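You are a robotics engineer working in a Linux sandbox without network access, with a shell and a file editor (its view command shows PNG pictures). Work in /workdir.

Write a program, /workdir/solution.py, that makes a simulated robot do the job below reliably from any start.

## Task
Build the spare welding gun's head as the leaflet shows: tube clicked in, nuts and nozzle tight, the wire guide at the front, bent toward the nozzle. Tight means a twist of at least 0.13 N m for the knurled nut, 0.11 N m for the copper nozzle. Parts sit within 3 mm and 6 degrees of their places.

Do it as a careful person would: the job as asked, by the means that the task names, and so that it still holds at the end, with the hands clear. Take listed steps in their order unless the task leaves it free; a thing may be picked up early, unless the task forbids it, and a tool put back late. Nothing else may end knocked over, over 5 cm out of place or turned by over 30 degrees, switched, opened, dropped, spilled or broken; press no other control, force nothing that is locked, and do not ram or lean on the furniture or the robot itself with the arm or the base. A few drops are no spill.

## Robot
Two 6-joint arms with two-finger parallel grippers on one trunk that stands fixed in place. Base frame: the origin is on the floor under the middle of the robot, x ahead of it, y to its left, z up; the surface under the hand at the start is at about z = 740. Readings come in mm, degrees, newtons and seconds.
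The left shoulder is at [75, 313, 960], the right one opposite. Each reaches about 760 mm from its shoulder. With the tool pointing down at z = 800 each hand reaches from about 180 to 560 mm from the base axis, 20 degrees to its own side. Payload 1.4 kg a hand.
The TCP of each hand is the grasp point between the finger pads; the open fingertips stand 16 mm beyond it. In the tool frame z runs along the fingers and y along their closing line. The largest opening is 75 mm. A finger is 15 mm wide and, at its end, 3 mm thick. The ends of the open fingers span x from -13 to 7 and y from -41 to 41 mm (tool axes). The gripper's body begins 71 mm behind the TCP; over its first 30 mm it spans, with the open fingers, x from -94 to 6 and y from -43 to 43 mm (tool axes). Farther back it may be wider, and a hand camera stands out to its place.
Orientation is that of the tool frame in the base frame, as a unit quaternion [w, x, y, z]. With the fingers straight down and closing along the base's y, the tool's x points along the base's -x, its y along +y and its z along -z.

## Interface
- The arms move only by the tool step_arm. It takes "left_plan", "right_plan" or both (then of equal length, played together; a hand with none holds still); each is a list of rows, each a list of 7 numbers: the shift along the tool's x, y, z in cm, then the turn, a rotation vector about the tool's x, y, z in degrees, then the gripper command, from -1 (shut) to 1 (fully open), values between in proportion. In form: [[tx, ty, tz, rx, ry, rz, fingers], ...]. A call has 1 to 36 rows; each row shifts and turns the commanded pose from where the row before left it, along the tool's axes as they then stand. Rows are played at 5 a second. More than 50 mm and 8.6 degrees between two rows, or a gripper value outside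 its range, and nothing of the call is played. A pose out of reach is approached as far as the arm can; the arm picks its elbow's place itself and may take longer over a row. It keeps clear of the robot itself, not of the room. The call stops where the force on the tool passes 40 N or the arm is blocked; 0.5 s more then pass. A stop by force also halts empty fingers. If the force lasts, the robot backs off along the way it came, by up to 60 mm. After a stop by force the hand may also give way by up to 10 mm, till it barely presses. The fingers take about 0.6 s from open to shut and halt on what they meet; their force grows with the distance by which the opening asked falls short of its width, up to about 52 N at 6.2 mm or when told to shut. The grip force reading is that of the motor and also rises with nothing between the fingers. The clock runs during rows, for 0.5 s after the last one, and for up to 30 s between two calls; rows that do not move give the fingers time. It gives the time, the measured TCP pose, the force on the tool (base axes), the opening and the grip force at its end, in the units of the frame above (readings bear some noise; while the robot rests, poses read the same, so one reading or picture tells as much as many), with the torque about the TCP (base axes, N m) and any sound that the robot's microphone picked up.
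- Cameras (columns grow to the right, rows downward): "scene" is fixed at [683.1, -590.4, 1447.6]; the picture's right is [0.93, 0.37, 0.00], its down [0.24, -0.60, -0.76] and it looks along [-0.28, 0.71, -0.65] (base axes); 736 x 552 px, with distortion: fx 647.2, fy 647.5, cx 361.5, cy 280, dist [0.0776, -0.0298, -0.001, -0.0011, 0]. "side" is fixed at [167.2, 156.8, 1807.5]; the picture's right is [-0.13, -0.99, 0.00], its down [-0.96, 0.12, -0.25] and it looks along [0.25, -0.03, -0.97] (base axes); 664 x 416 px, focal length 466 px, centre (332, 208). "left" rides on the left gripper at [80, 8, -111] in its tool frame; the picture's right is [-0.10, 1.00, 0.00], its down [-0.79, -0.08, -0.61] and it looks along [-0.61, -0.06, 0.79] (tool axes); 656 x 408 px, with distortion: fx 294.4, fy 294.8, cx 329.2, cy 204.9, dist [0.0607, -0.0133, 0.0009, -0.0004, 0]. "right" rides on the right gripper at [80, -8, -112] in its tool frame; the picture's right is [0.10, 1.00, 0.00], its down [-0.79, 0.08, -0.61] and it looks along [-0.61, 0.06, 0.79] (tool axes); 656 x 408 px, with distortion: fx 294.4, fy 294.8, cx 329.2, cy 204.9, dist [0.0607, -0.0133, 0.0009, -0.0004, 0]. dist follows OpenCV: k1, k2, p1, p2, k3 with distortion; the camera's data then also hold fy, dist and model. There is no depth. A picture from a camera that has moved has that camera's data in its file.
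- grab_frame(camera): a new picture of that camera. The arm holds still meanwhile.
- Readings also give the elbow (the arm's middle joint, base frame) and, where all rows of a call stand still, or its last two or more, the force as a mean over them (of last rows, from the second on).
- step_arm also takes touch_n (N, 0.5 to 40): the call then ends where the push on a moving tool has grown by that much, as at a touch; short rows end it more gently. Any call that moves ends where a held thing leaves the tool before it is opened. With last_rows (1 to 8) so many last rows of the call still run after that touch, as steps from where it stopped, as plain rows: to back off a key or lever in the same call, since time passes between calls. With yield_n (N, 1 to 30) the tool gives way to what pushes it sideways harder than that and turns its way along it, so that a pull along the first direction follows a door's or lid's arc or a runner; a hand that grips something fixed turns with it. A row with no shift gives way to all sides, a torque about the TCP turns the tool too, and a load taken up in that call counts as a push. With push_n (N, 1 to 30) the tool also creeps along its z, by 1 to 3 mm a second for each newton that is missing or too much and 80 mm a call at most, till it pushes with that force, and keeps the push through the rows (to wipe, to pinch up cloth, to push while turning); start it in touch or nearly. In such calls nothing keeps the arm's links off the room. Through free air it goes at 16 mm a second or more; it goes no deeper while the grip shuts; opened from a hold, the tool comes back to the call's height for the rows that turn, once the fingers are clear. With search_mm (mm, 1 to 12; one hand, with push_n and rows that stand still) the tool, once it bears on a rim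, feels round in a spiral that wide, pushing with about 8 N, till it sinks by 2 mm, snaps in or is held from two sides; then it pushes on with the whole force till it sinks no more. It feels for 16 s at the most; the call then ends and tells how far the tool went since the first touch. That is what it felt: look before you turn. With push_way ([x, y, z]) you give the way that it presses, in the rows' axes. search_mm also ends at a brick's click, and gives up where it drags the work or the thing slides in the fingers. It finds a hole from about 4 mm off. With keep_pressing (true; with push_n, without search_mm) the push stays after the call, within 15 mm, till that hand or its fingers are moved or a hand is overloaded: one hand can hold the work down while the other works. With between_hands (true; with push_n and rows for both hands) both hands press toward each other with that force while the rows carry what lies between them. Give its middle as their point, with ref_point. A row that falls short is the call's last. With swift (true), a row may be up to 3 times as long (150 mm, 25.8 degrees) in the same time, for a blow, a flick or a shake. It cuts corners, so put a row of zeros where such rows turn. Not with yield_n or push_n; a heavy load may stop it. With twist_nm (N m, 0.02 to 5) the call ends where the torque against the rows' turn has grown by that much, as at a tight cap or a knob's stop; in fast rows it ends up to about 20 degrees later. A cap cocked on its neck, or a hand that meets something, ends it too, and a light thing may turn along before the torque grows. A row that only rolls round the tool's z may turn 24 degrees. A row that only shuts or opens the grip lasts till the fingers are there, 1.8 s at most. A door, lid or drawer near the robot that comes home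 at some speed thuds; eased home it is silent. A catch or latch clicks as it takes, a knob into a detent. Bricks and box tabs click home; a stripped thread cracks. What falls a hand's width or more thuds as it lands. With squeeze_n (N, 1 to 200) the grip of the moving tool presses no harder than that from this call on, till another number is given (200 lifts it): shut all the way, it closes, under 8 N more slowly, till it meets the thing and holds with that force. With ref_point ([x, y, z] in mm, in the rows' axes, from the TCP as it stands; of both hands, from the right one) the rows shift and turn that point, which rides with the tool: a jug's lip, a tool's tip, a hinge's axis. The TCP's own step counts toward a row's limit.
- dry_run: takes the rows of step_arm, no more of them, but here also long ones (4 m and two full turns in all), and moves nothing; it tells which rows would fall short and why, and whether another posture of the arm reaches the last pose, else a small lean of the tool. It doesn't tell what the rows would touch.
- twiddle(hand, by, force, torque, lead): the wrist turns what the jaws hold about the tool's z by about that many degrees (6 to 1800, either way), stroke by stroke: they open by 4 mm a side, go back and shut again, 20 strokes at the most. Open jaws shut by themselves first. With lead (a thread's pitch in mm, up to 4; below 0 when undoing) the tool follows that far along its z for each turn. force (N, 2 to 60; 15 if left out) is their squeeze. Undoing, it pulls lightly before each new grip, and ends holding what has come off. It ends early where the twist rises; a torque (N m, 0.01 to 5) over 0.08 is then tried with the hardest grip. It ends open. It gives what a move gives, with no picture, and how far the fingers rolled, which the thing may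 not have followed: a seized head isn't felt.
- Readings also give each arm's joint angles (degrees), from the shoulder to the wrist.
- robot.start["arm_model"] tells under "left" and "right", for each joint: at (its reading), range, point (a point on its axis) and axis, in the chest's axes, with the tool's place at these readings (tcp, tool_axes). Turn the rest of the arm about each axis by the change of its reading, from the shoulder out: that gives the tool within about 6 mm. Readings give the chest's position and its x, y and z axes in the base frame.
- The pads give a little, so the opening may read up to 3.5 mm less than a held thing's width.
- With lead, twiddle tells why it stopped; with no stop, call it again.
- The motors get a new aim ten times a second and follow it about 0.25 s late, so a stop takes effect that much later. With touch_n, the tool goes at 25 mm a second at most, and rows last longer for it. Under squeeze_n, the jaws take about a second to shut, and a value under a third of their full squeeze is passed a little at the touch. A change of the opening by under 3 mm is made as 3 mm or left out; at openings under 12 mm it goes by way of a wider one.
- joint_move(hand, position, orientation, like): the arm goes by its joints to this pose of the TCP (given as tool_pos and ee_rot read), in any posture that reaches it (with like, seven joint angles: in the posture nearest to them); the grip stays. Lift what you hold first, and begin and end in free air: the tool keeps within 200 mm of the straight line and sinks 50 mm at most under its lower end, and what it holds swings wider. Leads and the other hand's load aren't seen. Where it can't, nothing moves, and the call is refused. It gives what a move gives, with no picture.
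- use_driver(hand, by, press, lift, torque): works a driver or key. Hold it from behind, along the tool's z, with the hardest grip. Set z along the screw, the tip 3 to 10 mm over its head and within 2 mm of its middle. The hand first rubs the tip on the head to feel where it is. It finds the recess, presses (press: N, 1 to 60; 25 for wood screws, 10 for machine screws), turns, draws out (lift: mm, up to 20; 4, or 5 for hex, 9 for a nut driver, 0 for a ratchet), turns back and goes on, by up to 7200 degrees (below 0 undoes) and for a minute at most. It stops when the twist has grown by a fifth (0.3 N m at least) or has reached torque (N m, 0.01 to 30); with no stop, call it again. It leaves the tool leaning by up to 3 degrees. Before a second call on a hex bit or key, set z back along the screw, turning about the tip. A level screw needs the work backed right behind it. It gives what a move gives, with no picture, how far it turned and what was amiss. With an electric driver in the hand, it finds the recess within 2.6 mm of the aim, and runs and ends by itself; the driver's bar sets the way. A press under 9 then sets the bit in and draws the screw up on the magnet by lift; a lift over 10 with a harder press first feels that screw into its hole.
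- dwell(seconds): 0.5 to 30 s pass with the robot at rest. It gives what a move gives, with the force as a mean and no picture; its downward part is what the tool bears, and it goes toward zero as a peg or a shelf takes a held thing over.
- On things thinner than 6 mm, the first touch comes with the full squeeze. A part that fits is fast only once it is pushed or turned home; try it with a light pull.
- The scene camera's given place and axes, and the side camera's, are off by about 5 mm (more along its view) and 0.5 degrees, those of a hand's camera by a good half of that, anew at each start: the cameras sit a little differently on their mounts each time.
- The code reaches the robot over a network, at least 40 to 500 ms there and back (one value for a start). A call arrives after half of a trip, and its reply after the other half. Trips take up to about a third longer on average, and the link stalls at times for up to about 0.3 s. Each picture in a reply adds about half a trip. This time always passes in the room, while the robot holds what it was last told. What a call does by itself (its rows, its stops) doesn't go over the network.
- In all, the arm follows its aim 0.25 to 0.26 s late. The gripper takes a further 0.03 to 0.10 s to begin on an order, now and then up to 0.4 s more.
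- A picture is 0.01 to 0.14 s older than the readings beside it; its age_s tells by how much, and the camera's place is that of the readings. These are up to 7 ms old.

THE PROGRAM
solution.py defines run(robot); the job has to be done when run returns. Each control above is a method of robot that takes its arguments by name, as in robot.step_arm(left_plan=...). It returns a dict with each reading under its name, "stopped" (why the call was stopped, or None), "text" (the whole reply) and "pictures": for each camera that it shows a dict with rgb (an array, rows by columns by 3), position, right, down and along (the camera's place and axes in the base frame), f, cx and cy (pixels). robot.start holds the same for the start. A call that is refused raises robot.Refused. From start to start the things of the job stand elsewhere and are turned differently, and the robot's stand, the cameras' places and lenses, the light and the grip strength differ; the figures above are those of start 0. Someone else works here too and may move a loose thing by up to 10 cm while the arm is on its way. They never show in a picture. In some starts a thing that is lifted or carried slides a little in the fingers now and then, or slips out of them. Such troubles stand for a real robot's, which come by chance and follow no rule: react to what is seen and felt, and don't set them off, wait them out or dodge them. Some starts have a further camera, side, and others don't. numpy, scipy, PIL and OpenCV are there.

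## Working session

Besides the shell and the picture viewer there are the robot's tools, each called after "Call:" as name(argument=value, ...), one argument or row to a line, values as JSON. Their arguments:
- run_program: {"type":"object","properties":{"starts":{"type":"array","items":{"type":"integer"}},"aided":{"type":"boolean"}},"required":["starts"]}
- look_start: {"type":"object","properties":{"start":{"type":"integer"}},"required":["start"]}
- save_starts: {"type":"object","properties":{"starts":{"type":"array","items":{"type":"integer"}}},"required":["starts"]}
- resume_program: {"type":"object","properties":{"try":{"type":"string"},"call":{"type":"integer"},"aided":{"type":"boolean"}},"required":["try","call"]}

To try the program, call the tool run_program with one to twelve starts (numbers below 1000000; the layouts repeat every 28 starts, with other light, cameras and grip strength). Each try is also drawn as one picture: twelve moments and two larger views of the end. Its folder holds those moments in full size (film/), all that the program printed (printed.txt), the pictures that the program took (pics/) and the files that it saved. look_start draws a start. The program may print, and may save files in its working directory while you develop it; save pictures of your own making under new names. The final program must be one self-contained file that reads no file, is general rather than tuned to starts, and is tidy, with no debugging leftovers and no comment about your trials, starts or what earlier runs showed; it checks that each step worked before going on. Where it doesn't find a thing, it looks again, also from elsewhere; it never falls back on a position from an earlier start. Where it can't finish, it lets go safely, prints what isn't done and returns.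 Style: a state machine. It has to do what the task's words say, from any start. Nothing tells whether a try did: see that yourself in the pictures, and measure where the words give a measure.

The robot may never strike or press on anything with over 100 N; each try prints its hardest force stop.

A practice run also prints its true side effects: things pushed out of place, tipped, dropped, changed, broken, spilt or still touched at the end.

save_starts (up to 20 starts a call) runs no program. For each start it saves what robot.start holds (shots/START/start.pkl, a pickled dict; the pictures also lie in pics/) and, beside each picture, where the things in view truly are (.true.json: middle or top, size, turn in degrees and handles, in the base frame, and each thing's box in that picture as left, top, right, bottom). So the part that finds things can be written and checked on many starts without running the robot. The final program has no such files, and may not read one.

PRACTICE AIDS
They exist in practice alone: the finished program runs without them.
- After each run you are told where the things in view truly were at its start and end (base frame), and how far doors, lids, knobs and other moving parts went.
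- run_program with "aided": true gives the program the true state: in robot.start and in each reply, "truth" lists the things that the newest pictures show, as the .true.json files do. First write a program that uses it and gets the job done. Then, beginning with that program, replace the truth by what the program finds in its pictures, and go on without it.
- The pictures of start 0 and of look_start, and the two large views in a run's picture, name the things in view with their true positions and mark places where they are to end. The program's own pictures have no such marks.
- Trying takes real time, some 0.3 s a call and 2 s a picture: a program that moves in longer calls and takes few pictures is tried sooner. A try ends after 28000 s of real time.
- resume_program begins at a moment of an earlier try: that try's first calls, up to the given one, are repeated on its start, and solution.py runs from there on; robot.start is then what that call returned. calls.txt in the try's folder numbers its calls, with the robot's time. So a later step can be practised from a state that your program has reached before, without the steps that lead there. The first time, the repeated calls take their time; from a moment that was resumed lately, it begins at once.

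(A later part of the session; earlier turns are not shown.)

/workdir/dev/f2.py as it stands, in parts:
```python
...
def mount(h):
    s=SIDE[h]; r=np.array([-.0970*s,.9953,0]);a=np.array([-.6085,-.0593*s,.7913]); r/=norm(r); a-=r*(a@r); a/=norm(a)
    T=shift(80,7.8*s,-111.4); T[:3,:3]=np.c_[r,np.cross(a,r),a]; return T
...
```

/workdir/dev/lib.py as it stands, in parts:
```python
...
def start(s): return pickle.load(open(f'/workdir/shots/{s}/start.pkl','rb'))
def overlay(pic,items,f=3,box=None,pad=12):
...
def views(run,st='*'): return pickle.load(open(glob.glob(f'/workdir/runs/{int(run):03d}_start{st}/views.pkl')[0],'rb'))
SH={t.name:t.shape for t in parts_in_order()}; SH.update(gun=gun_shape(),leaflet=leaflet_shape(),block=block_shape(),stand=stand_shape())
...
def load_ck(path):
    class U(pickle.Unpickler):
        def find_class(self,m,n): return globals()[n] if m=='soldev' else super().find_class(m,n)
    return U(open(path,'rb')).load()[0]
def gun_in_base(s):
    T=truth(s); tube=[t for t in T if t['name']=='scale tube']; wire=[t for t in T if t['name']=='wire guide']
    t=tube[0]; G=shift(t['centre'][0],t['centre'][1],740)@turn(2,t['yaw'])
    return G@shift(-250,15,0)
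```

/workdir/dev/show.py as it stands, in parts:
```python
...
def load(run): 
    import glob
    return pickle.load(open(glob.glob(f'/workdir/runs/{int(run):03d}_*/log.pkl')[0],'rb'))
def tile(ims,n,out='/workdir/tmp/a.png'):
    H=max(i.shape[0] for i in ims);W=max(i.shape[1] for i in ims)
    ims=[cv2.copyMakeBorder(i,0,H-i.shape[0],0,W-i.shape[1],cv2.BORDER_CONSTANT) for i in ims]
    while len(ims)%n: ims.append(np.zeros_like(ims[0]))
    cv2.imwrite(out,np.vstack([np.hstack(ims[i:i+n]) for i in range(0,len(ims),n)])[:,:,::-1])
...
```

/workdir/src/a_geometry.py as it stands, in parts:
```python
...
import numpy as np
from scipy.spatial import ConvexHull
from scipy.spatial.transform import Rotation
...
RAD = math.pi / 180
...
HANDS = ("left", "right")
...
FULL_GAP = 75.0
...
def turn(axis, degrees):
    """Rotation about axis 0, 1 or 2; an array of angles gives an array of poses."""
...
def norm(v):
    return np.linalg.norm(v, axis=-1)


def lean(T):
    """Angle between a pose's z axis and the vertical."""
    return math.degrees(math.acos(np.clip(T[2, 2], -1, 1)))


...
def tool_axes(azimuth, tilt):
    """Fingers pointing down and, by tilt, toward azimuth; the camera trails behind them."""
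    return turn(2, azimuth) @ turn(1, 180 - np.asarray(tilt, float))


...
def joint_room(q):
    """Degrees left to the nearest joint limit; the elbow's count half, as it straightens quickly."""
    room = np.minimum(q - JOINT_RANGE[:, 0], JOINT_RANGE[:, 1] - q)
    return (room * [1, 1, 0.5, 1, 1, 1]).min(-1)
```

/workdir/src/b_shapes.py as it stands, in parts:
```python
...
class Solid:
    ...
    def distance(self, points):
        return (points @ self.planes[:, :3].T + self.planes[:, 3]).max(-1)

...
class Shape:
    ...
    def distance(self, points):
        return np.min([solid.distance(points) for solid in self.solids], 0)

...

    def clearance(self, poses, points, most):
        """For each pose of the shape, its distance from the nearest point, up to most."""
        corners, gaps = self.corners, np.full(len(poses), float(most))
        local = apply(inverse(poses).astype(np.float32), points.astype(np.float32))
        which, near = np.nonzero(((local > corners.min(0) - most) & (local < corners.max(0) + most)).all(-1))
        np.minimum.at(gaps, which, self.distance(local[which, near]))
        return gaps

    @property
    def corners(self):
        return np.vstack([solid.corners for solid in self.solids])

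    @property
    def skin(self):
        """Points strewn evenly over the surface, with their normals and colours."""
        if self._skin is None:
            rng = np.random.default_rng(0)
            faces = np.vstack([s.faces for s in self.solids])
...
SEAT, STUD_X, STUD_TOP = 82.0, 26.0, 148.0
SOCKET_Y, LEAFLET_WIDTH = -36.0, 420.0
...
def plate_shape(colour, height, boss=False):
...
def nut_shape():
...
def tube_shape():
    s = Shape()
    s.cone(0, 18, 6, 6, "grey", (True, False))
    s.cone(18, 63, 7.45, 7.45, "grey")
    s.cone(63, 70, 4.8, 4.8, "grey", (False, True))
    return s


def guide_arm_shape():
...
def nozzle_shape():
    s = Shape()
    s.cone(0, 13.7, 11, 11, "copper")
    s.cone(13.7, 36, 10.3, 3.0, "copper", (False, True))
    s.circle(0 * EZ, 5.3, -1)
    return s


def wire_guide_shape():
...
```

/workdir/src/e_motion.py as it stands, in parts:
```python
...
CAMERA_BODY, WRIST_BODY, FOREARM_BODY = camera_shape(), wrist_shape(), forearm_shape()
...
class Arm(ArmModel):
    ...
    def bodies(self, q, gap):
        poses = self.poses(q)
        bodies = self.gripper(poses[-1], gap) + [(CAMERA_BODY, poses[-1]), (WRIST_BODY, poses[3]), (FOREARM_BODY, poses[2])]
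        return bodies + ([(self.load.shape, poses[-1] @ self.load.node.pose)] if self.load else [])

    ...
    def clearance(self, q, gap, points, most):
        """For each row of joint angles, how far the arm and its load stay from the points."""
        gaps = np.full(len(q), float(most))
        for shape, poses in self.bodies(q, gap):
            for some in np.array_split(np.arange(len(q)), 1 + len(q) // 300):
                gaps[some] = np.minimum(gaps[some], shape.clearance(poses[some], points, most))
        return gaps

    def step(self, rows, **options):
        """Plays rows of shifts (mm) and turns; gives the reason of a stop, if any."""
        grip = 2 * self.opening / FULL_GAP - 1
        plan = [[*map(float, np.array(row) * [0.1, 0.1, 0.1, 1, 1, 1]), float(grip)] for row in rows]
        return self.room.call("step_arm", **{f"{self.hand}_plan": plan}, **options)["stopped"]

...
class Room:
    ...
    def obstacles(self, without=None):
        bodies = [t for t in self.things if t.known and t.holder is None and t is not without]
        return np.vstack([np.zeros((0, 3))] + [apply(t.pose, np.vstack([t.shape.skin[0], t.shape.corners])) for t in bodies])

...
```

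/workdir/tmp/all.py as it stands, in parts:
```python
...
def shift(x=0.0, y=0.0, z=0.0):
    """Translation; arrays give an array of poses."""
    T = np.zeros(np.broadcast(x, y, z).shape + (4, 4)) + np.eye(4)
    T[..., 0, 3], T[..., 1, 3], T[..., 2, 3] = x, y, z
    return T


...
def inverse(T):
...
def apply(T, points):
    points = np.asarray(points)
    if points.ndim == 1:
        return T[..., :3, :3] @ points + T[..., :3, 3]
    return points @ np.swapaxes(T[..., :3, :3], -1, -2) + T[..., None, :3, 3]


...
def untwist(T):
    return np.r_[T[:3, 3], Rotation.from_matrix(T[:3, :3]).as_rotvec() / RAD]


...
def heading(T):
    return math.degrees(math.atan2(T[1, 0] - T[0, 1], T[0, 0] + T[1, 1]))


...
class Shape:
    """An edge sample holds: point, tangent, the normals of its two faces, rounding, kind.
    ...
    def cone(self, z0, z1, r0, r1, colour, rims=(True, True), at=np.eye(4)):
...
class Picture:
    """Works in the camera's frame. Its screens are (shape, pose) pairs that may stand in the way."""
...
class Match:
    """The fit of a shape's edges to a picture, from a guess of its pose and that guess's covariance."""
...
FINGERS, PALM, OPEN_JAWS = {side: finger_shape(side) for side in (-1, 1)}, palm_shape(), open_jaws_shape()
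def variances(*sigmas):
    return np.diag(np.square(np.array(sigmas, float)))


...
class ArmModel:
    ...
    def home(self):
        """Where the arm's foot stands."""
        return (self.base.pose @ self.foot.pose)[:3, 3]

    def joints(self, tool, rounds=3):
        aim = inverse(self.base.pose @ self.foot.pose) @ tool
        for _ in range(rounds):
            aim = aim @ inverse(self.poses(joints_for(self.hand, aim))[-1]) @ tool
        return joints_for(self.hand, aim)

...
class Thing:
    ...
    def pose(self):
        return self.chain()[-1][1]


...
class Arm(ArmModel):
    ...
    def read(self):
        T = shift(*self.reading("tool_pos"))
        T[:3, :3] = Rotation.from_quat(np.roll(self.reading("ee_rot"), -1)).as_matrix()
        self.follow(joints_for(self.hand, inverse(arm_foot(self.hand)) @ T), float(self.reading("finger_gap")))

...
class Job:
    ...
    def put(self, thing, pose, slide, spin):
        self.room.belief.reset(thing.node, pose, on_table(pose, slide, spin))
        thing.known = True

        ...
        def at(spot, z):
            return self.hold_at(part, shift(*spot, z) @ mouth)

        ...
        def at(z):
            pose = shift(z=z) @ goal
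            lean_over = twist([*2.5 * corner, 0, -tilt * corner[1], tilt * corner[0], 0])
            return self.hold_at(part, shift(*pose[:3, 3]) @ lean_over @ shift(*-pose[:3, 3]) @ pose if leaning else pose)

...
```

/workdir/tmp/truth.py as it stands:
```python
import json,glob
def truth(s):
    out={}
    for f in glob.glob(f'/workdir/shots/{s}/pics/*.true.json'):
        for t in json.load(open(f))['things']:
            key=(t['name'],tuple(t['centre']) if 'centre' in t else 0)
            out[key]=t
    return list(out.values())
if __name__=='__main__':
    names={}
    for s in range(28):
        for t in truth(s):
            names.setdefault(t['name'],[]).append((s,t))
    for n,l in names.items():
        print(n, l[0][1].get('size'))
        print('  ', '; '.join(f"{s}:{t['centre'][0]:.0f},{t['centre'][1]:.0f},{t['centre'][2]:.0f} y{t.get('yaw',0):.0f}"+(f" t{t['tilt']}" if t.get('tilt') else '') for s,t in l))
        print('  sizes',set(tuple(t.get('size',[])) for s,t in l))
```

Call:
resume_program(
  try="029_start0",
  call=335,
  aided=true,
)

```text
start 0: the program ran to its end; ended at 603 s after 4 calls; force stops 0; side effects: gh tube is still touched; picture: runs/030_start0/film.png
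truly, at the start (base frame, mm): collimator lens middle [354.0, 302.0, 746.0], turned 110.0 degrees; focus lens middle [538.0, 261.0, 746.0], turned 149.0 degrees; seal frame middle [503.0, 400.0, 744.0], turned 180.0 degrees; cover glass middle [614.0, 359.0, 746.0], turned 39.0 degrees; front plate middle [368.0, 173.0, 752.0], turned -41.0 degrees; guide arm middle [563.0, 161.0, 746.0], turned 60.0 degrees; wire guide middle [561.0, -182.0, 800.0], turned -90.0 degrees; knurled nut middle [448.0, 187.0, 750.0], turned -75.0 degrees; knurled nut middle [378.0, 87.0, 750.0], turned 177.0 degrees; scale tube middle [483.0, -182.0, 783.0], turned -90.0 degrees; copper nozzle middle [397.0, -244.0, 749.0], turned 171.0 degrees; blue work t-shirt middle [496.0, -558.0, 777.0], its own corners (two of the hem, then the upper outer ends) [[398.0, -598.0, 742.0], [491.0, -525.0, 743.0], [405.0, -445.0, 741.0], [448.0, -615.0, 741.0]], the middle of its top edge [603.0, -456.0, 742.0], 14% lying open
truly, at the end (base frame, mm): collimator lens middle [498.0, 68.0, 828.0], turned 90.0 degrees; focus lens middle [498.0, 68.0, 840.0], turned 90.0 degrees; seal frame middle [498.0, 68.0, 850.0], turned 90.0 degrees; cover glass middle [498.0, 68.0, 861.0], turned -90.0 degrees; front plate middle [498.0, 67.0, 879.0], turned -90.0 degrees; guide arm middle [563.0, 161.0, 746.0], turned 60.0 degrees; wire guide middle [561.0, -182.0, 800.0], turned -90.0 degrees; knurled nut middle [498.0, 94.0, 889.0], turned 38.0 degrees; scale tube middle [498.0, 66.0, 909.0], turned -106.0 degrees; copper nozzle middle [397.0, -244.0, 749.0], turned 171.0 degrees; gun leaflet middle [785.0, 16.0, 873.0], turned -83.0 degrees; blue work t-shirt middle [496.0, -558.0, 777.0], its own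 corners (two of the hem, then the upper outer ends) [[398.0, -598.0, 742.0], [491.0, -525.0, 743.0], [405.0, -445.0, 741.0], [448.0, -615.0, 741.0]], the middle of its top edge [603.0, -456.0, 742.0], 14% lying open
[336] land    off [ 0.5 -0.5 -1.   0.1 -0.4  0. ] lead [ 2.3  0.7 -0.6] F [-0.5  0.   0.6]
   [337] stopped: stopped in row 3 (left hand): it sank and bears again, or is held from two sides; the commanded pose is now the measured one
   [337] !! heard: snap
t: 601.7
left_tool_pos: [497.4, 63.1, 934.6]
left_ee_rot: [0.47, 0.455, 0.716, -0.243]
left_wrist_force: [-1.0, 0.2, 1.3]
left_mean force: [-4.67, 4.89, 8.63]
left_moment: [-0.14, -0.23, 0.01]
left_finger_gap: 13.4
left_finger_force: 52.5
left_joint angles: [19.0, 19.2, 0.0, 113.5, -9.7, 54.1, -25.9]
left_elbow: [160.9, 265.0, 1209.1]
right_tool_pos: [287.1, -459.3, 1053.3]
right_ee_rot: [0.222, 0.292, 0.927, -0.072]
right_wrist_force: [0.1, -0.2, -0.7]
right_mean force: [0.04, 0.18, -0.15]
right_moment: [-0.02, -0.02, -0.01]
right_finger_gap: 74.9
right_finger_force: 0.0
right_joint angles: [-35.0, -12.0, 0.0, 99.9, 65.1, 90.1, -0.1]
right_elbow: [31.0, -280.0, 1218.0]
left joints allow a t
[337] search  off [  6.4   4.4 -18.8   4.7  -5.1  -0.7] lead [ 0.8 -0.2 17.5] F [-1.   0.2  1.3]
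[498.0, 66.0, 909.0] yaw -106.0 tilt 3 z [873.0, 945.0]
[338] seen    off [  4.8   4.  -18.2   4.1  -4.5  -0.6] lead [ 0.9 -0.1 17.6] F [-1.   0.2  1.3]
[339] still   off [  4.5   4.1 -18.2   4.1  -4.4  -0.6] lead [ 1.  -0.2 17.6] F [-1.6  1.7  2.3]
```

```bash
cd /workdir; cat > tmp/v.py <<'E'
exec(open('/workdir/dev/lib.py').read())
V=views(29)
job=load_ck('/workdir/runs/029_start0/ck_t0.pkl'); part=job.tube; arm=part.holder
M0=inverse(arm.mount.pose)@part.node.pose
def tube(top=70,sh=63,r=7.45,plug=18,rp=6,rt=4.8):
    s = Shape()
    s.cone(0, plug, rp, rp, "grey", (True, False))
    s.cone(plug, sh, r, r, "grey")
    s.cone(sh, top, rt, rt, "grey", (False, True))
    return s
for kw in (dict(),dict(top=71),dict(top=71,r=7.5),dict(top=71,r=7.5,rt=5),dict(top=71,r=7.5,rt=4.5),dict(top=71,r=7.5,rp=5.8),dict(top=71,r=7.5,rp=6.2)):
  for i in (1,2):
    p=Picture(V[i]['data']); sh=tube(**kw)
    m=Match(p,sh,M0,variances(3,3,3,6,6,1))
    C=np.linalg.inv(m.firmness+np.diag([0,0,0,0,0,1e3]))
    print(kw,untwist(inverse(M0)@m.pose).round(1),round(m.quality,2),np.sqrt(np.diag(C)).round(2))
print('eye',inverse(M0)[:3,3])
p=Picture(V[1]['data']); sh=tube(top=71,r=7.5); m=Match(p,sh,M0,variances(1.5,1.5,1.5,.5,.5,1)); print(untwist(inverse(M0)@m.pose).round(1),m.quality)
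tile([overlay(p,[(sh,m.pose)],900,pad=20),overlay(p,[(sh,m.pose@shift(z=1000))],6,box=(290,140,390,290))],2)
E
python tmp/v.py
```

```text
{} [ 2.2  1.3  0.6  2.7 -3.6  0. ] 0.65 [0.39 0.34 0.06 0.68 0.75 0.03]
{} [-0.6 -1.2  0.2 -2.5  2.2  0. ] 0.71 [0.47 0.42 0.07 0.59 0.66 0.03]
{'top': 71} [ 0.8 -0.   0.3 -0.9  0.4 -0. ] 0.66 [0.57 0.51 0.08 0.71 0.8  0.03]
{'top': 71} [-0.5 -1.1  0.2 -1.6  1.3  0. ] 0.72 [0.43 0.38 0.06 0.56 0.62 0.03]
{'top': 71, 'r': 7.5} [ 0.9  0.1  0.4 -0.9  0.4  0. ] 0.66 [0.57 0.51 0.08 0.72 0.8  0.03]
{'top': 71, 'r': 7.5} [-0.4 -1.   0.2 -1.6  1.3  0. ] 0.72 [0.43 0.38 0.06 0.56 0.62 0.03]
{'top': 71, 'r': 7.5, 'rt': 5} [ 0.9  0.1  0.4 -0.8  0.4  0. ] 0.63 [0.58 0.52 0.08 0.73 0.81 0.03]
{'top': 71, 'r': 7.5, 'rt': 5} [-0.5 -1.1  0.2 -1.8  1.6  0. ] 0.7 [0.44 0.39 0.06 0.58 0.63 0.03]
{'top': 71, 'r': 7.5, 'rt': 4.5} [ 1.5  0.6  0.3  0.3 -0.9  0. ] 0.67 [0.5  0.45 0.07 0.67 0.75 0.03]
{'top': 71, 'r': 7.5, 'rt': 4.5} [-0.2 -0.8  0.2 -1.1  0.7  0. ] 0.73 [0.41 0.37 0.06 0.55 0.61 0.03]
{'top': 71, 'r': 7.5, 'rp': 5.8} [ 0.3 -0.4  0.4 -1.5  1.   0. ] 0.66 [0.58 0.51 0.08 0.7  0.78 0.03]
{'top': 71, 'r': 7.5, 'rp': 5.8} [-0.9 -1.5  0.3 -2.2  2.   0. ] 0.72 [0.44 0.39 0.06 0.56 0.61 0.03]
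{'top': 71, 'r': 7.5, 'rp': 6.2} [ 1.6  0.7  0.4 -0.1 -0.5 -0. ] 0.64 [0.55 0.49 0.08 0.73 0.81 0.03]
{'top': 71, 'r': 7.5, 'rp': 6.2} [ 0.1 -0.5  0.2 -1.1  0.7  0. ] 0.71 [0.42 0.38 0.06 0.57 0.63 0.03]
eye [-105.81  -94.77   39.2 ]
[ 1.2  0.4  0.3 -0.4 -0.2  0. ] 0.6531947813127533
```

```bash
cd /workdir
cat tmp/truth.py; python - <<'E'
import pickle,numpy as np
s=pickle.load(open('/workdir/shots/0/start.pkl','rb')); print(list(s.keys()))
p=s['pictures']['scene']
import cv2
for px in ((385,141),(232,330),(700,190)):
    u=cv2.undistortPoints(np.array([[px]],float),np.array([[p['f'],0,p['cx']],[0,p['fy'],p['cy']],[0,0,1]]),np.array(p['dist']))[0,0]
    d=u[0]*np.array(p['right'])+u[1]*np.array(p['down'])+np.array(p['along']); o=np.array(p['position']); print(o+d*(740-o[2])/d[2])
E
python - <<'E'
exec(open('/workdir/dev/lib.py').read())
for s in range(28):
    G=gun_in_base(s); T=truth(s); P=np.array([apply(inverse(G),np.array(t['centre'],float))[:2] for t in T if 'shirt' not in t['name'] and t['name'] in SH])
    print(s,G[:2,3].round(),len(P),P.min(0).round(),P.max(0).round(),[apply(inverse(G),np.array(t['centre'],float))[:2].round().tolist() for t in T if 'nozzle' in t['name']])
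E
```

```text
import json,glob
def truth(s):
    out={}
    for f in glob.glob(f'/workdir/shots/{s}/pics/*.true.json'):
        for t in json.load(open(f))['things']:
            key=(t['name'],tuple(t['centre']) if 'centre' in t else 0)
            out[key]=t
    return list(out.values())
if __name__=='__main__':
    names={}
    for s in range(28):
        for t in truth(s):
            names.setdefault(t['name'],[]).append((s,t))
    for n,l in names.items():
        print(n, l[0][1].get('size'))
        print('  ', '; '.join(f"{s}:{t['centre'][0]:.0f},{t['centre'][1]:.0f},{t['centre'][2]:.0f} y{t.get('yaw',0):.0f}"+(f" t{t['tilt']}" if t.get('tilt') else '') for s,t in l))
        print('  sizes',set(tuple(t.get('size',[])) for s,t in l))
['stopped', 'text', 't', 'left_tool_pos', 'left_ee_rot', 'left_wrist_force', 'left_moment', 'left_finger_gap', 'left_finger_force', 'left_joint angles', 'left_elbow', 'right_tool_pos', 'right_ee_rot', 'right_wrist_force', 'right_moment', 'right_finger_gap', 'right_finger_force', 'right_joint angles', 'right_elbow', 'chest position', 'chest axes', 'pictures', 'arm_model']
[249.15921859 651.18339235 740.        ]
[ 2.35193613e+02 -3.98463306e-01  7.40000000e+02]
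[898.06670846 683.80118393 740.        ]
0 [498.  68.] 11 [-332. -144.] [312. 116.] [[312.0, -101.0]]
1 [548.  18.] 11 [-384. -139.] [250. 118.] [[215.0, -139.0]]
2 [498.  68.] 11 [-344. -141.] [250. 112.] [[210.0, -121.0]]
3 [498.  18.] 11 [-299. -177.] [353. 120.] [[243.0, -177.0]]
4 [410. 294.] 11 [-354. -126.] [307. 128.] [[307.0, -68.0]]
5 [498. -82.] 11 [-353. -184.] [250. 153.] [[122.0, -81.0]]
6 [498.  18.] 11 [-293. -184.] [250. 128.] [[186.0, -73.0]]
7 [498.  18.] 11 [-286. -202.] [250. 117.] [[137.0, -202.0]]
8 [498.  68.] 11 [-267. -210.] [250. 185.] [[207.0, -121.0]]
9 [498. -82.] 11 [-388. -182.] [375.  63.] [[146.0, -125.0]]
10 [498.  18.] 11 [-294. -155.] [250. 175.] [[137.0, -155.0]]
11 [548.  68.] 11 [-235. -218.] [250. 105.] [[179.0, -218.0]]
12 [498.  18.] 11 [-313. -178.] [304. 204.] [[304.0, -107.0]]
13 [498.  18.] 11 [-378. -186.] [322. 131.] [[198.0, -78.0]]
14 [498. -82.] 11 [-312. -151.] [250. 121.] [[164.0, -88.0]]
15 [498. 118.] 11 [-294. -193.] [361. 116.] [[214.0, -152.0]]
16 [498.  18.] 11 [-235. -173.] [368.  63.] [[194.0, -124.0]]
17 [498.  18.] 11 [-210. -197.] [250. 125.] [[196.0, -102.0]]
18 [498.  18.] 11 [-325. -178.] [250. 132.] [[162.0, -53.0]]
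19 [498.  18.] 11 [-251. -195.] [272. 103.] [[272.0, -81.0]]
20 [498. -82.] 11 [-276. -213.] [250. 114.] [[114.0, -141.0]]
21 [498.  68.] 11 [-283. -212.] [250. 136.] [[201.0, -198.0]]
22 [498. 118.] 11 [-353. -199.] [250. 166.] [[227.0, -70.0]]
23 [498.  18.] 11 [-258. -199.] [250. 130.] [[226.0, -92.0]]
24 [498. -82.] 11 [-280. -169.] [279. 139.] [[273.0, -117.0]]
25 [498. 118.] 11 [-303. -175.] [306. 138.] [[117.0, -106.0]]
26 [498. -32.] 11 [-297. -190.] [250. 109.] [[163.0, -57.0]]
27 [498.  18.] 11 [-379. -196.] [252. 107.] [[252.0, -192.0]]
```

```bash
cd /workdir; cp -r src tmp/src_ctx3; python - <<'E'
import re
p='/workdir/src/b_shapes.py'; s=open(p).read()
s=s.replace('''    s.cone(63, 70, 4.8, 4.8, "grey", (False, True))''','''    s.cone(63, 71, 4.7, 4.7, "grey", (False, True))''').replace('s.cone(18, 63, 7.45, 7.45, "grey")','s.cone(18, 63, 7.5, 7.5, "grey")')
old=s[s.index('    def clearance(self, poses, points, most):'):s.index('    @property\n    def corners')]
new='''    def clearance(self, poses, points, most):
        """For each pose of the shape, its distance from the nearest point, up to most."""
        corners, gaps = self.corners, np.full(len(poses), float(most))
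        for first in range(0, len(poses), 40):
            some = poses[first:first + 40]
            near = points[within(points, apply(some, corners).reshape(-1, 3), most)]
            local = apply(inverse(some), near)
            which, close = np.nonzero(within(local, corners, most))
            np.minimum.at(gaps, first + which, self.distance(local[which, close]))
        return gaps

'''
s=s.replace(old,new).replace("    return s\n\n\n\ndef camera_shape","    return s\n\n\ndef camera_shape")
open(p,'w').write(s)
p='/workdir/src/a_geometry.py'; s=open(p).read()
s=s.replace('''def lean(T):
    """Angle between a pose's z axis and the vertical."""
    return math.degrees(math.acos(np.clip(T[2, 2], -1, 1)))
''','''def within(points, corners, margin):
    """Which points lie in the box around the corners."""
    return ((points > corners.min(0) - margin) & (points < corners.max(0) + margin)).all(-1)


def lean(T):
    """Angle between a pose's z axis and the vertical."""
    return np.arccos(np.clip(T[..., 2, 2], -1, 1)) / RAD
''')
open(p,'w').write(s)
p='/workdir/src/e_motion.py'; s=open(p).read()
old=s[s.index('        gaps = np.full(len(q), float(most))'):s.index('    def step(self, rows')]
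s=s.replace(old,'''        return np.min([shape.clearance(poses, points, most) for shape, poses in self.bodies(q, gap)], 0)

''')
open(p,'w').write(s)
E
cat > src/f_parts.py <<'E'


# ---------------------------------------------------------------------------------------------
# The parts, the ways to hold them, and the choice of hand and grasp
# ---------------------------------------------------------------------------------------------

UPRIGHT, ON_SIDE, UPSIDE_DOWN = np.eye(4), turn(0, 90), turn(0, 180)
STANDOFF, LIFT, JAW_ROOM, SWING_ROOM = 40.0, 30.0, 18.0, 11.0
MOVE_COST = 9.0


class Part(Thing):
    """A hold is a point of the part, the azimuths to come from, the width there and a cost.
    The part goes to place, on its host, by sinking from rise mm above it; it looks the same when
    turned by period."""

    def __init__(self, name, kind, shape, rests, period, holds, host, place, rise):
        super().__init__(name, shape, [(shift(z=-shape.height(pose)) @ pose, p) for pose, p in rests])
        self.kind, self.host, self.place, self.rise = kind, host, place, rise
        self.turns = turn(2, np.arange(0, 360, period))
        ways = [(shift(*point) @ tool_axes(azimuth, tilt) @ shift(x=2, z=-depth), width, cost + 0.25 * depth)
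                for point, azimuths, width, cost in holds for azimuth in azimuths
                for tilt in range(-170, 181, 10) for depth in (0, 4, 7, 10, 12, 14, 16)]
        self.grasps, self.widths, self.costs = (np.array(column) for column in zip(*ways))

    @property
    def goal(self):
        """Its place, given where its host truly sits."""
        return self.place if self.host is None else self.host.pose @ inverse(self.host.place) @ self.place


def parts_in_order():
    """The leaflet's steps."""
    parts, level, crosswise = [], SEAT, (90, 270)
    for name, colour, height in (("collimator lens", "green", 12), ("focus lens", "blue", 12), ("seal frame", "dark", 9),
                                 ("cover glass", "red", 12), ("front plate", "grey", 12)):
        boss, middle = name == "front plate", (0, 0, height / 2)
        parts.append(Part(name, "plate", plate_shape(colour, height, boss),
                          [(UPRIGHT, 180), (ON_SIDE, 360 if boss else 180)] + [(UPSIDE_DOWN, 180)] * boss, 180,
                          [(middle, (0, 180), 40, 0), (middle, crosswise, 72, 2)], None, shift(z=level), STUD_TOP - level))
        level += height
    front, socket = parts[-1], level - 6
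    nuts = [Part("knurled nut", "nut", nut_shape(), [(UPRIGHT, 1), (ON_SIDE, 360), (UPSIDE_DOWN, 1)], 15,
                 [((0, 0, 15), (0,), 20, 0), ((0, 0, 19), (0,), 20, 1)], None, shift(x=x, z=level), STUD_TOP - level)
            for x in (-STUD_X, STUD_X)]
    tube = Part("scale tube", "tube", tube_shape(), [(ON_SIDE, 360)], 15,
                [((0, 0, 50), (0,), 15, 0)], front, shift(z=socket), 18)
    guide = Part("guide arm", "arm", guide_arm_shape(), [(UPRIGHT, 360)], 360,
                 [((0, -30, 6), crosswise, 17.7, 0), ((0, -15.7, 6), (0, 180), 58.9, 1)], front, shift(z=level), 65)
    nozzle = Part("copper nozzle", "nozzle", nozzle_shape(), [(UPRIGHT, 1), (turn(0, 108), 360)], 15,
                  [((0, 0, 7), (0,), 22, 0)], tube, shift(z=socket + 63), 8)
    wire = Part("wire guide", "wire", wire_guide_shape(), [(turn(1, 90), 360), (turn(1, -90), 360)], 360,
                [((0, 0, 29), (0, 90, 180, 270), 12.5, 0)], guide, shift(y=SOCKET_Y, z=socket), 18)
    return parts + nuts + [tube, guide, nozzle, wire]


class Reach:
    """What each grasp of a part costs one arm at one pose, for each turn of the part that looks the same.
    The slow test for room around the hand is made on demand."""

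    def __init__(self, room, arm, part, pose, rise):
        self.room, self.arm, self.part, self.pose, self.rise = room, arm, part, pose, rise
        self.tools = pose @ part.turns[:, None] @ part.grasps
        self.costs = np.full(self.tools.shape[:2], np.inf)
        self.tested = False
        able = (FINGERS[1].height(self.tools) > 0) & (CAMERA_BODY.height(self.tools) > 0) & (self.tools[..., 2, 2] < 0.3)
        self.costs[able] = self._cost(self.tools[able], joint_room(arm.joints(self.tools[able], 0)), 12)

    @staticmethod
    def _cost(tools, free, clear):
        """Upright tools see more of what lies between the fingers."""
        cost = 6 / np.maximum(clear, 0.8) + 50 / np.maximum(free, 3) + ((180 - lean(tools)) / 32) ** 2
        return np.where((clear > 0.8) & (free > 3), cost, np.inf)

    def test(self, jaw_room=JAW_ROOM, standoff=STANDOFF):
        arm, part, able = self.arm, self.part, np.isfinite(self.costs)
        tools = self.tools[able]
        gaps = np.minimum(part.widths[np.nonzero(able)[1]] + jaw_room, FULL_GAP)
        stations = [arm.joints(T, 1) for T in (tools, shift(z=self.rise + 10) @ tools, tools @ shift(z=-standoff))]
        others = self.room.obstacles(part)
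        with_own = np.vstack([others, apply(self.pose, part.shape.skin[0])])
        clear = np.min([arm.clearance(q, gaps, points, 12) for q, points in zip(stations, (with_own, others, with_own))]
                       + [2 * arm.height(stations[0], gaps) - 1.5], 0)
        self.costs[able] = self._cost(tools, np.min([joint_room(q) for q in stations], 0), np.minimum(clear, 12))
        self.tested = True


class Move:
    """One arm takes a part by one grasp, and either sets it down at a stop or, with none, fits it."""

    def __init__(self, start, end, grasp, fitting):
        self.arm, self.part = start.arm, start.part
        first, second = (self.part.turns[reach.costs[:, grasp].argmin()] for reach in (start, end))
        self.grasp, self.width = first @ self.part.grasps[grasp], self.part.widths[grasp]
        self.spin = second @ inverse(first)
        self.stop = None if fitting else end.pose

    @property
    def goal(self):
        return (self.part.goal if self.stop is None else self.stop) @ self.spin


def cheapest_way(part, places):
    """Places hold a Reach for each arm; gives the cost and the moves from the first place to the last."""
    costs = np.array([[reach.costs.min(0) for reach in place] for place in places]).reshape(len(places), -1)
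    own = np.tile(part.costs, len(HANDS)) + MOVE_COST
    togo, ways = np.r_[np.full(len(places) - 1, np.inf), 0], [[] for _ in places]
    for _ in range(3):
        ends = (costs + togo[:, None]).argmin(0)
        totals = costs + own + (costs + togo[:, None]).min(0)
        ways = [[(i, ends[k], *divmod(k, len(part.grasps)))] + ways[ends[k]] if totals[i, k] < togo[i] else ways[i]
                for i, k in enumerate(totals.argmin(1))]
        togo = np.minimum(togo, totals.min(1))
    return togo[0], [(places[i][arm], places[j][arm], grasp) for i, j, arm, grasp in ways[0]]


def next_move(room, part, stops):
    """The first move of the best way to a part's place; a way by the table is sought if the direct one is poor."""
    def place(pose, rise):
        return [Reach(room, arm, part, pose, rise) for arm in room.arms]

    places = [place(part.pose, LIFT), place(part.goal, part.rise)]
    for poses in ([], stops):
        places[1:1] = [place(pose, LIFT) for pose in poses]
        while True:
            cost, way = cheapest_way(part, places)
            untested = {reach for move in way for reach in move[:2] if not reach.tested}
            if not untested:
                break
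            for reach in untested:
                reach.test()
        if cost < 2 * MOVE_COST + 12:
            break
    move = Move(*way[0], len(way) == 1) if way else None
    return move, cost, way


def table_stops(room, part, ground):
    """Poses in which a part may be set down: on free spots amid the points known to be table."""
    grid = np.mgrid[-400:400:15, -300:300:15].reshape(2, -1).T
    sides = ConvexHull(ground).equations
    grid = grid[(grid @ sides[:, :2].T + sides[:, 2]).max(1) < 0]
    gaps = cKDTree(room.obstacles(part)[:, :2]).query(grid)[0]
    spots = {tuple(grid[(norm(grid - apply(room.base.pose, (370, y, 0))[:2]) + 5 * np.maximum(75 - gaps, 0)).argmin()])
             for y in (-170, 0, 170)}
    return [shift(*spot) @ turn(2, yaw) @ rest for spot in spots for rest, period in part.rests
            for yaw in np.arange(0, period, 20)]
E
sed -i 's/from scipy.spatial import ConvexHull/from scipy.spatial import ConvexHull, cKDTree/' src/a_geometry.py
cat >> dev/lib.py <<'E'
class Fake:
    def __init__(s,st): s.start=start(st)
def true_job(s):
    job=Job(Fake(s)); room=job.room; G=gun_in_base(s); room.base.pose=inverse(G); job.gun.known=True
    T=truth(s); used=[]
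    for part in job.parts:
        t=[t for t in T if t['name']==part.name and t not in used][0]; used.append(t)
        R=turn(2,t['yaw'])@turn(0,t['tilt'] if t['tilt']>20 else 0); c=part.shape.corners; mid=(c.min(0)+c.max(0))/2
        P=inverse(G)@shift(*t['centre'])@R@shift(*-mid)
        if part.kind not in('tube','wire'): P=shift(z=-part.shape.height(P))@P
        job.put(part,P,0,0)
    job.put(job.block,shift(250,20),0,0)
    L=[t for t in T if 'leaflet' in t['name']]
    job.put(job.leaflet,shift(50,215),0,0)
    job.ground=[p.pose[:2,3].copy() for p in job.parts]+[np.zeros(2)]
    return job
E
cat > dev/p1.py <<'E'
exec(open('/workdir/dev/lib.py').read())
for s in map(int,sys.argv[1:]):
    job=true_job(s); room=job.room; out=[]; t0=time.time()
    for part in job.parts:
        move,cost,way=next_move(room,part,table_stops(room,part,job.ground))
        d=''
        for a,b,k in way:
            d+=f"{a.arm.hand[0].upper()}{180-lean(b.tools[b.costs[:,k].argmin(),k]):.0f}"+('x' if part.widths[k]>50 else '')
        out.append(f"{part.name[:4]} {cost-9:3.0f} {d:8s}")
        job.put(part,part.place,0,0); part.fitted=True
    print(f"{s:2d}",'|'.join(out),f"{time.time()-t0:.0f}s",flush=True)
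E
python dev/p1.py 0 14
```

```text
 0 coll  13 L20     |focu  13 L20     |seal  16 L20     |cove  15 L30     |fron  14 L20     |knur  10 L20     |knur  10 L30     |scal   9 R40     |guid  34 L20L20  |copp  14 R80     |wire  13 R40      12s
14 coll  13 R20     |focu  43 L30xR20 |seal inf         |cove  19 R30x    |fron  32 L20R20  |knur  10 R30     |knur   9 R20     |scal   7 R30     |guid  11 R20     |copp  12 R30     |wire  10 R30      15s
```

```bash
cd /workdir; cat > tmp/v.py <<'E'
exec(open('/workdir/dev/lib.py').read())
for s in (0,14):
    j=load_ck(f'/workdir/runs/010_start{s}/ck_survey.pkl'); t=true_job(s)
    for a,b in zip(j.parts,t.parts):
        if a.kind in('nozzle','arm','wire') or s==14: print(s,a.name,a.pose[:3,3],b.pose[:3,3],a.pose[:3,2],b.pose[:3,2],round(heading(a.pose)),round(heading(b.pose)), apply(inverse(t.room.base.pose),b.pose[:3,3]).round())
    print(j.leaflet.pose[:3,3],heading(j.leaflet.pose))
E
python tmp/v.py
```

```text
0 guide arm [-100.39   51.2    -0.06] [-100.8    51.49    0.  ] [ 0. -0.  1.] [0. 0. 1.] 150 150 [549. 169. 740.]
0 copper nozzle [303.46 -93.79  14.84] [ 328.91 -103.68   14.7 ] [ 0.95 -0.05 -0.31] [-0.94  0.15 -0.31] 87 -99 [ 394. -261.  755.]
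0 wire guide [249.96  55.25   8.12] [250.    54.6    8.05] [-0.  0.  1.] [0. 0. 1.] 2 0 [ 553. -182.  748.]
[ 74.05 199.75   0.  ] 8.0
14 collimator lens [  29.15 -100.75   -0.13] [  29.   -101.     -0.15] [0. 0. 1.] [0. 0. 1.] 89 89 [ 397. -111.  740.]
14 focus lens [-141.74   92.57   -0.32] [-142.     93.     -0.15] [ 0. -0.  1.] [0. 0. 1.] 115 -65 [591.  60. 740.]
14 seal frame [ -3.03 120.46  -0.24] [ -3.   121.    -0.15] [ 0. -0.  1.] [0. 0. 1.] 65 -115 [619. -79. 740.]
14 cover glass [-143.08  -13.46   -0.16] [-143.    -13.     -0.15] [ 0. -0.  1.] [0. 0. 1.] 43 43 [485.  61. 740.]
14 front plate [-311.58   26.44   -0.16] [-312.     27.     -0.15] [ 0. -0.  1.] [0. 0. 1.] 78 -102 [525. 230. 740.]
14 knurled nut [ -21.03 -150.83   -0.  ] [-130. -125.    0.] [-0. -0.  1.] [0. 0. 1.] 0 -150 [373.  48. 740.]
14 knurled nut [-129.74 -125.27    0.18] [ -21. -151.    0.] [-0.  0.  1.] [0. 0. 1.] 0 -1 [347. -61. 740.]
14 scale tube [250.17 -14.42   7.59] [250.  -15.    7.5] [-0.01 -0.01  1.  ] [0. 0. 1.] 0 0 [ 483. -332.  748.]
14 guide arm [110.64 -45.22  -0.1 ] [110.84 -44.98   0.  ] [0. 0. 1.] [0. 0. 1.] -26 -26 [ 453. -193.  740.]
14 copper nozzle [163.88 -87.21  -0.06] [164. -88.   0.] [-0. -0.  1.] [0. 0. 1.] 0 -6 [ 410. -246.  740.]
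14 wire guide [250.5   55.96   8.52] [250.    54.6    8.05] [-0.01 -0.01  1.  ] [0. 0. 1.] 1 0 [ 553. -332.  748.]
[  4.98 196.44   0.  ] -1.0
```

```bash
cd /workdir; export OMP_NUM_THREADS=1; (python dev/p1.py $(seq 1 13) > tmp/p1a.txt &  python dev/p1.py $(seq 15 27) > tmp/p1b.txt; wait); cat tmp/p1a.txt tmp/p1b.txt | sed 's/  */ /g'
```

```text
 1 coll 15 L30 |focu inf |seal 36 L10L30 |cove 23 L30x |fron 24 L30x |knur 12 L40 |knur 12 R40 |scal 10 R40 |guid 42 R30xL30 |copp 16 L40 |wire 13 R40 11s
 2 coll 19 L30x |focu 13 L20 |seal 16 L20 |cove 16 L30 |fron 13 L20 |knur 10 L20 |knur 10 L30 |scal 9 R40 |guid 42 R30xL20 |copp 12 L30 |wire 13 R40 12s
 3 coll inf |focu 16 L30 |seal 20 L20 |cove 17 L30 |fron 16 L30 |knur 10 L30 |knur 11 R30 |scal 8 R40 |guid 16 R30 |copp 14 L30 |wire 12 R30 9s
 4 coll 9 L0 |focu 11 L0 |seal 10 L10 |cove 9 L10 |fron 11 L20 |knur 10 L30 |knur 8 L10 |scal 7 L30 |guid 14 L10 |copp 12 L30 |wire 17 L50 11s
 5 coll 31 L0R20 |focu 32 L20R20 |seal 34 L0R10 |cove 43 L30xR10 |fron 39 L30R20 |knur 10 R30 |knur 9 R20 |scal 7 R30 |guid 30 L10R20 |copp 18 R80 |wire 10 R30 19s
 6 coll 23 R30 |focu 17 L30 |seal 22 L20x |cove 17 L30 |fron 21 L30 |knur 10 L30 |knur 11 R30 |scal 8 R40 |guid 14 L30 |copp 14 R30 |wire 12 R30 10s
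 7 coll 20 L30x |focu 17 L30 |seal 22 L20x |cove 17 L30 |fron 16 L30 |knur 10 L30 |knur 11 L30 |scal 8 R40 |guid inf |copp 14 R80 |wire 12 R30 11s
 8 coll 13 L20 |focu 12 L20 |seal inf |cove 13 L20 |fron 16 L10 |knur 10 L20 |knur 10 L30 |scal 9 R40 |guid inf |copp 12 L30 |wire 13 R40 10s
 9 coll 30 L0R20 |focu 13 R20 |seal 33 L10R20 |cove 13 R20 |fron 23 R30 |knur 10 R30 |knur 9 R20 |scal 7 R30 |guid 18 R30x |copp 12 R30 |wire 10 R30 14s
10 coll 16 L30 |focu 18 L30 |seal inf |cove inf |fron 17 L30 |knur 10 L30 |knur 11 L30 |scal 8 R40 |guid inf |copp 17 R90 |wire 12 R30 12s
11 coll inf |focu 20 L30x |seal 32 L0L30 |cove 14 L30 |fron 19 L30x |knur 11 L30 |knur 11 L40 |scal 11 R50 |guid 15 L30 |copp 13 L30 |wire 15 R50 8s
12 coll 20 L30x |focu 17 L30 |seal inf |cove 17 L30 |fron 16 L30 |knur 10 L30 |knur 11 R30 |scal 8 R40 |guid 15 R30 |copp 14 R80 |wire 12 R30 12s
13 coll 21 L30 |focu 16 L30 |seal inf |cove 16 L30 |fron 17 L30 |knur 10 L30 |knur 11 L30 |scal 8 R40 |guid 15 R30 |copp 14 R30 |wire 12 R30 10s
15 coll inf |focu 11 L10 |seal 11 L10 |cove 12 L10 |fron inf |knur 9 L20 |knur 9 L20 |scal 9 L40 |guid 28 R0L20 |copp 11 L20 |wire 16 R50 10s
16 coll 16 L30 |focu 16 L30 |seal 18 L30 |cove 17 L30 |fron 16 L30 |knur 10 L30 |knur 11 R30 |scal 8 R40 |guid 31 R0L30 |copp 13 L30 |wire 12 R30 12s
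17 coll 16 L30 |focu inf |seal 19 L30 |cove 16 L30 |fron 16 L30 |knur 10 L30 |knur 11 L30 |scal 8 R40 |guid 38 R20L30 |copp 16 R80 |wire 12 R30 14s
18 coll 21 L30x |focu 17 L30 |seal 20 L30 |cove 16 L30 |fron 17 L30 |knur 10 L30 |knur 11 L30 |scal 8 R40 |guid inf |copp 14 R30 |wire 12 R30 12s
19 coll 16 L30 |focu 16 L30 |seal 47 R20xL30 |cove 16 L30 |fron 18 L30 |knur 11 L30 |knur 11 R30 |scal 8 R40 |guid 14 L30 |copp 14 R30 |wire 12 R30 12s
20 coll 13 R20 |focu 14 R20 |seal 17 R30 |cove 30 L0R20 |fron 35 L0R20 |knur 11 R30 |knur 9 R20 |scal 7 R30 |guid 17 R30 |copp 12 R30 |wire 10 R30 13s
21 coll 13 L20 |focu 12 L20 |seal 46 L20xL10 |cove 14 L20 |fron inf |knur 10 L20 |knur 11 L30 |scal 9 R40 |guid 32 R20L20 |copp 11 L30 |wire 13 R40 12s
22 coll 16 L30 |focu 22 L30x |seal 11 L10 |cove 11 L10 |fron 12 L10 |knur 9 L20 |knur 10 L20 |scal 9 L40 |guid inf |copp 12 L30 |wire 16 R50 9s
23 coll 16 L30 |focu 17 L30 |seal inf |cove 16 L30 |fron inf |knur 10 L30 |knur 11 L30 |scal 8 R40 |guid 14 L30 |copp 16 R70 |wire 12 R30 12s
24 coll inf |focu 13 R20 |seal 16 R20 |cove 33 L10R20 |fron 30 L0R20 |knur 10 R30 |knur 9 R20 |scal 7 R30 |guid 14 R20 |copp 19 R60 |wire 10 R30 15s
25 coll 15 L30 |focu 20 L30x |seal 11 L10 |cove 11 L20 |fron 13 L20 |knur 9 L20 |knur 10 L20 |scal 9 L40 |guid 18 L30x |copp 11 L20 |wire 16 R50 9s
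26 coll 16 R30 |focu 21 L30x |seal 18 R30 |cove inf |fron 22 L30x |knur 10 R30 |knur 10 R30 |scal 7 R30 |guid inf |copp 17 R60 |wire 11 R30 13s
27 coll 18 L30 |focu 16 L30 |seal 23 L20x |cove 16 L30 |fron 19 L30 |knur 10 L30 |knur 11 L30 |scal 8 R40 |guid 16 R30 |copp 15 R80 |wire 12 R30 10s
```

```bash
cd /workdir; cat > dev/p2.py <<'E'
exec(open('/workdir/dev/lib.py').read())
bad=[(1,1),(3,0),(7,8),(8,2),(8,8),(10,2),(10,3),(10,8),(11,0),(12,2),(13,2),(14,2),(15,0),(15,4),(17,1),(18,8),(21,4),(22,8),(23,2),(23,4),(24,0),(26,3),(26,8)]
for s,i in bad:
    job=true_job(s); room=job.room
    for p in job.parts[:i]: job.put(p,p.place,0,0)
    part=job.parts[i]; B=apply(inverse(room.base.pose),part.pose[:3,3]); txt=''
    for arm in room.arms:
        d=part.pose[:2,3]-arm.home[:2]; az=math.degrees(math.atan2(d[1],d[0]))
        r=Reach(room,arm,part,part.pose,LIFT); n0=np.isfinite(r.costs).sum(); r.test()
        txt+=f" | {arm.hand[0]} dist {norm(d):.0f} rel {(heading(part.pose)-az+90)%180-90:4.0f} ik {n0} ok {np.isfinite(r.costs).sum()}"
    print(s,part.name[:8],'G',part.pose[:2,3].round(),'base',B[:2].round(),txt)
E
python dev/p2.py
```

```text
1 focus le G [ 56. 118.] base [666. -38.]  | l dist 694 rel  -39 ik 0 ok 0 | r dist 660 rel   89 ik 2 ok 0
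3 collimat G [-55. 120.] base [618.  73.]  | l dist 602 rel   43 ik 4 ok 0 | r dist 671 rel  -13 ik 0 ok 0
7 guide ar G [91. 78.] base [576. -73.]  | l dist 636 rel  -72 ik 3 ok 0 | r dist 564 rel   48 ik 10 ok 0
8 seal fra G [-267.  185.] base [683. 335.]  | l dist 624 rel  -12 ik 0 ok 0 | r dist 890 rel  -55 ik 0 ok 0
8 guide ar G [ 75. 138.] base [636.  -7.]  | l dist 653 rel  -90 ik 1 ok 0 | r dist 646 rel   35 ik 1 ok 0
10 seal fra G [-85. 127.] base [625. 103.]  | l dist 598 rel   12 ik 2 ok 0 | r dist 694 rel  -42 ik 0 ok 0
10 cover gl G [ 16. 123.] base [621.   2.]  | l dist 635 rel  -16 ik 2 ok 0 | r dist 637 rel  -72 ik 2 ok 0
10 guide ar G [148. 160.] base [ 658. -130.]  | l dist 737 rel  -75 ik 0 ok 0 | r dist 622 rel   53 ik 0 ok 0
11 collimat G [ 86. 105.] base [653. -18.]  | l dist 673 rel  -88 ik 0 ok 0 | r dist 657 rel   39 ik 0 ok 0
12 seal fra G [-224.  204.] base [702. 242.]  | l dist 645 rel   45 ik 0 ok 0 | r dist 840 rel   -0 ik 0 ok 0
13 seal fra G [140. 131.] base [ 629. -122.]  | l dist 708 rel  -25 ik 0 ok 0 | r dist 596 rel  -79 ik 2 ok 0
14 seal fra G [ -3. 121.] base [619. -79.]  | l dist 675 rel    9 ik 0 ok 0 | r dist 601 rel  -47 ik 0 ok 0
15 collimat G [-19. 116.] base [614. 137.]  | l dist 577 rel   11 ik 4 ok 0 | r dist 706 rel  -43 ik 0 ok 0
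15 front pl G [123.  76.] base [574.  -5.]  | l dist 598 rel   -5 ik 4 ok 0 | r dist 593 rel  -66 ik 4 ok 0
17 focus le G [-22. 125.] base [623.  40.]  | l dist 620 rel   79 ik 4 ok 0 | r dist 658 rel   23 ik 0 ok 0
18 guide ar G [102.  47.] base [545. -84.]  | l dist 619 rel   72 ik 1 ok 0 | r dist 531 rel   10 ik 22 ok 0
21 front pl G [109. 136.] base [634. -41.]  | l dist 668 rel   33 ik 0 ok 0 | r dist 630 rel  -22 ik 2 ok 0
22 guide ar G [149.  29.] base [527. -31.]  | l dist 572 rel   23 ik 12 ok 0 | r dist 539 rel  -42 ik 10 ok 0
23 seal fra G [-148.  123.] base [621. 166.]  | l dist 577 rel  -34 ik 8 ok 0 | r dist 729 rel  -87 ik 0 ok 0
23 front pl G [ 18. 130.] base [628.   0.]  | l dist 642 rel   21 ik 2 ok 0 | r dist 642 rel  -35 ik 0 ok 0
24 collimat G [ 44. 139.] base [ 637. -126.]  | l dist 717 rel  -47 ik 0 ok 0 | r dist 603 rel   80 ik 4 ok 0
26 cover gl G [-77. 104.] base [602.  45.]  | l dist 599 rel  -49 ik 4 ok 0 | r dist 642 rel   74 ik 2 ok 0
26 guide ar G [ 50. 125.] base [623. -82.]  | l dist 680 rel  -59 ik 0 ok 0 | r dist 603 rel   66 ik 3 ok 0
```

```bash
cd /workdir; ls runs/029_start0/film runs/022_start0/film | head -30; python - <<'E'
import cv2
a=cv2.imread('/workdir/start0/pics/000_scene.png'); 
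import glob
fs=sorted(glob.glob('/workdir/runs/029_start0/film/*.png')); b=cv2.imread(fs[4]); c=cv2.imread(fs[-1]); print(b.shape)
import numpy as np
cv2.imwrite('/workdir/tmp/a.png',np.hstack([b,c]))
E
```

```text
runs/022_start0/film:
00_45s.png
01_58s.png
02_80s.png
03_90s.png
04_108s.png
05_120s.png
06_145s.png
07_162s.png
08_196s.png
09_219s.png
10_258s.png
11_273s.png

runs/029_start0/film:
00_554s.png
01_554s.png
02_554s.png
03_586s.png
04_586s.png
05_586s.png
06_586s.png
07_586s.png
08_586s.png
09_586s.png
10_586s.png
11_586s.png
(400, 640, 3)
```

View /workdir/tmp/a.png

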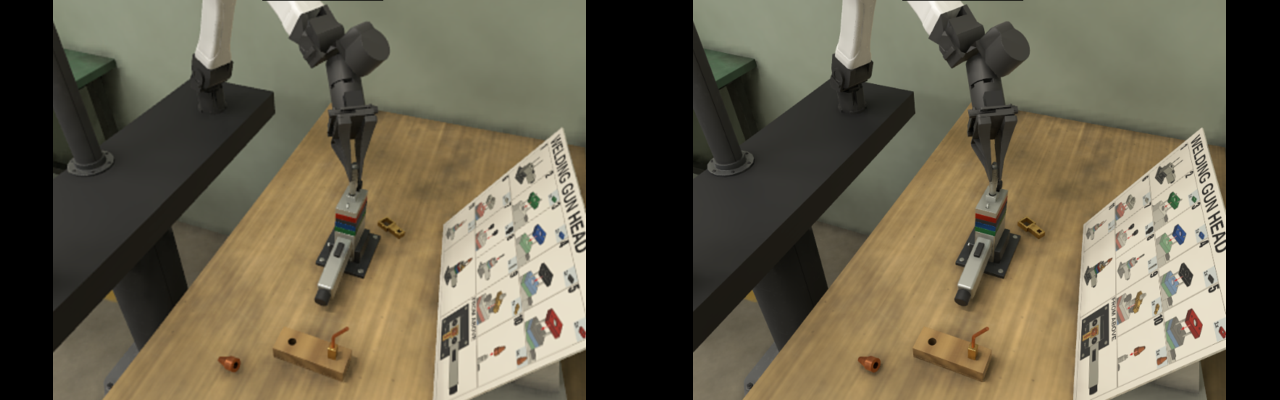

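```bash
cd /workdir; python - <<'E'
import cv2,glob,numpy as np
fs=sorted(glob.glob('/workdir/runs/022_start0/film/*.png'))
ims=[cv2.resize(cv2.imread(f)[0:300,200:520],None,fx=1.3,fy=1.3) for f in fs[1:]]
ims=ims[:6]
cv2.imwrite('/workdir/tmp/a.png',np.vstack([np.hstack(ims[:3]),np.hstack(ims[3:])]))
E
```

```text
(no output)
```

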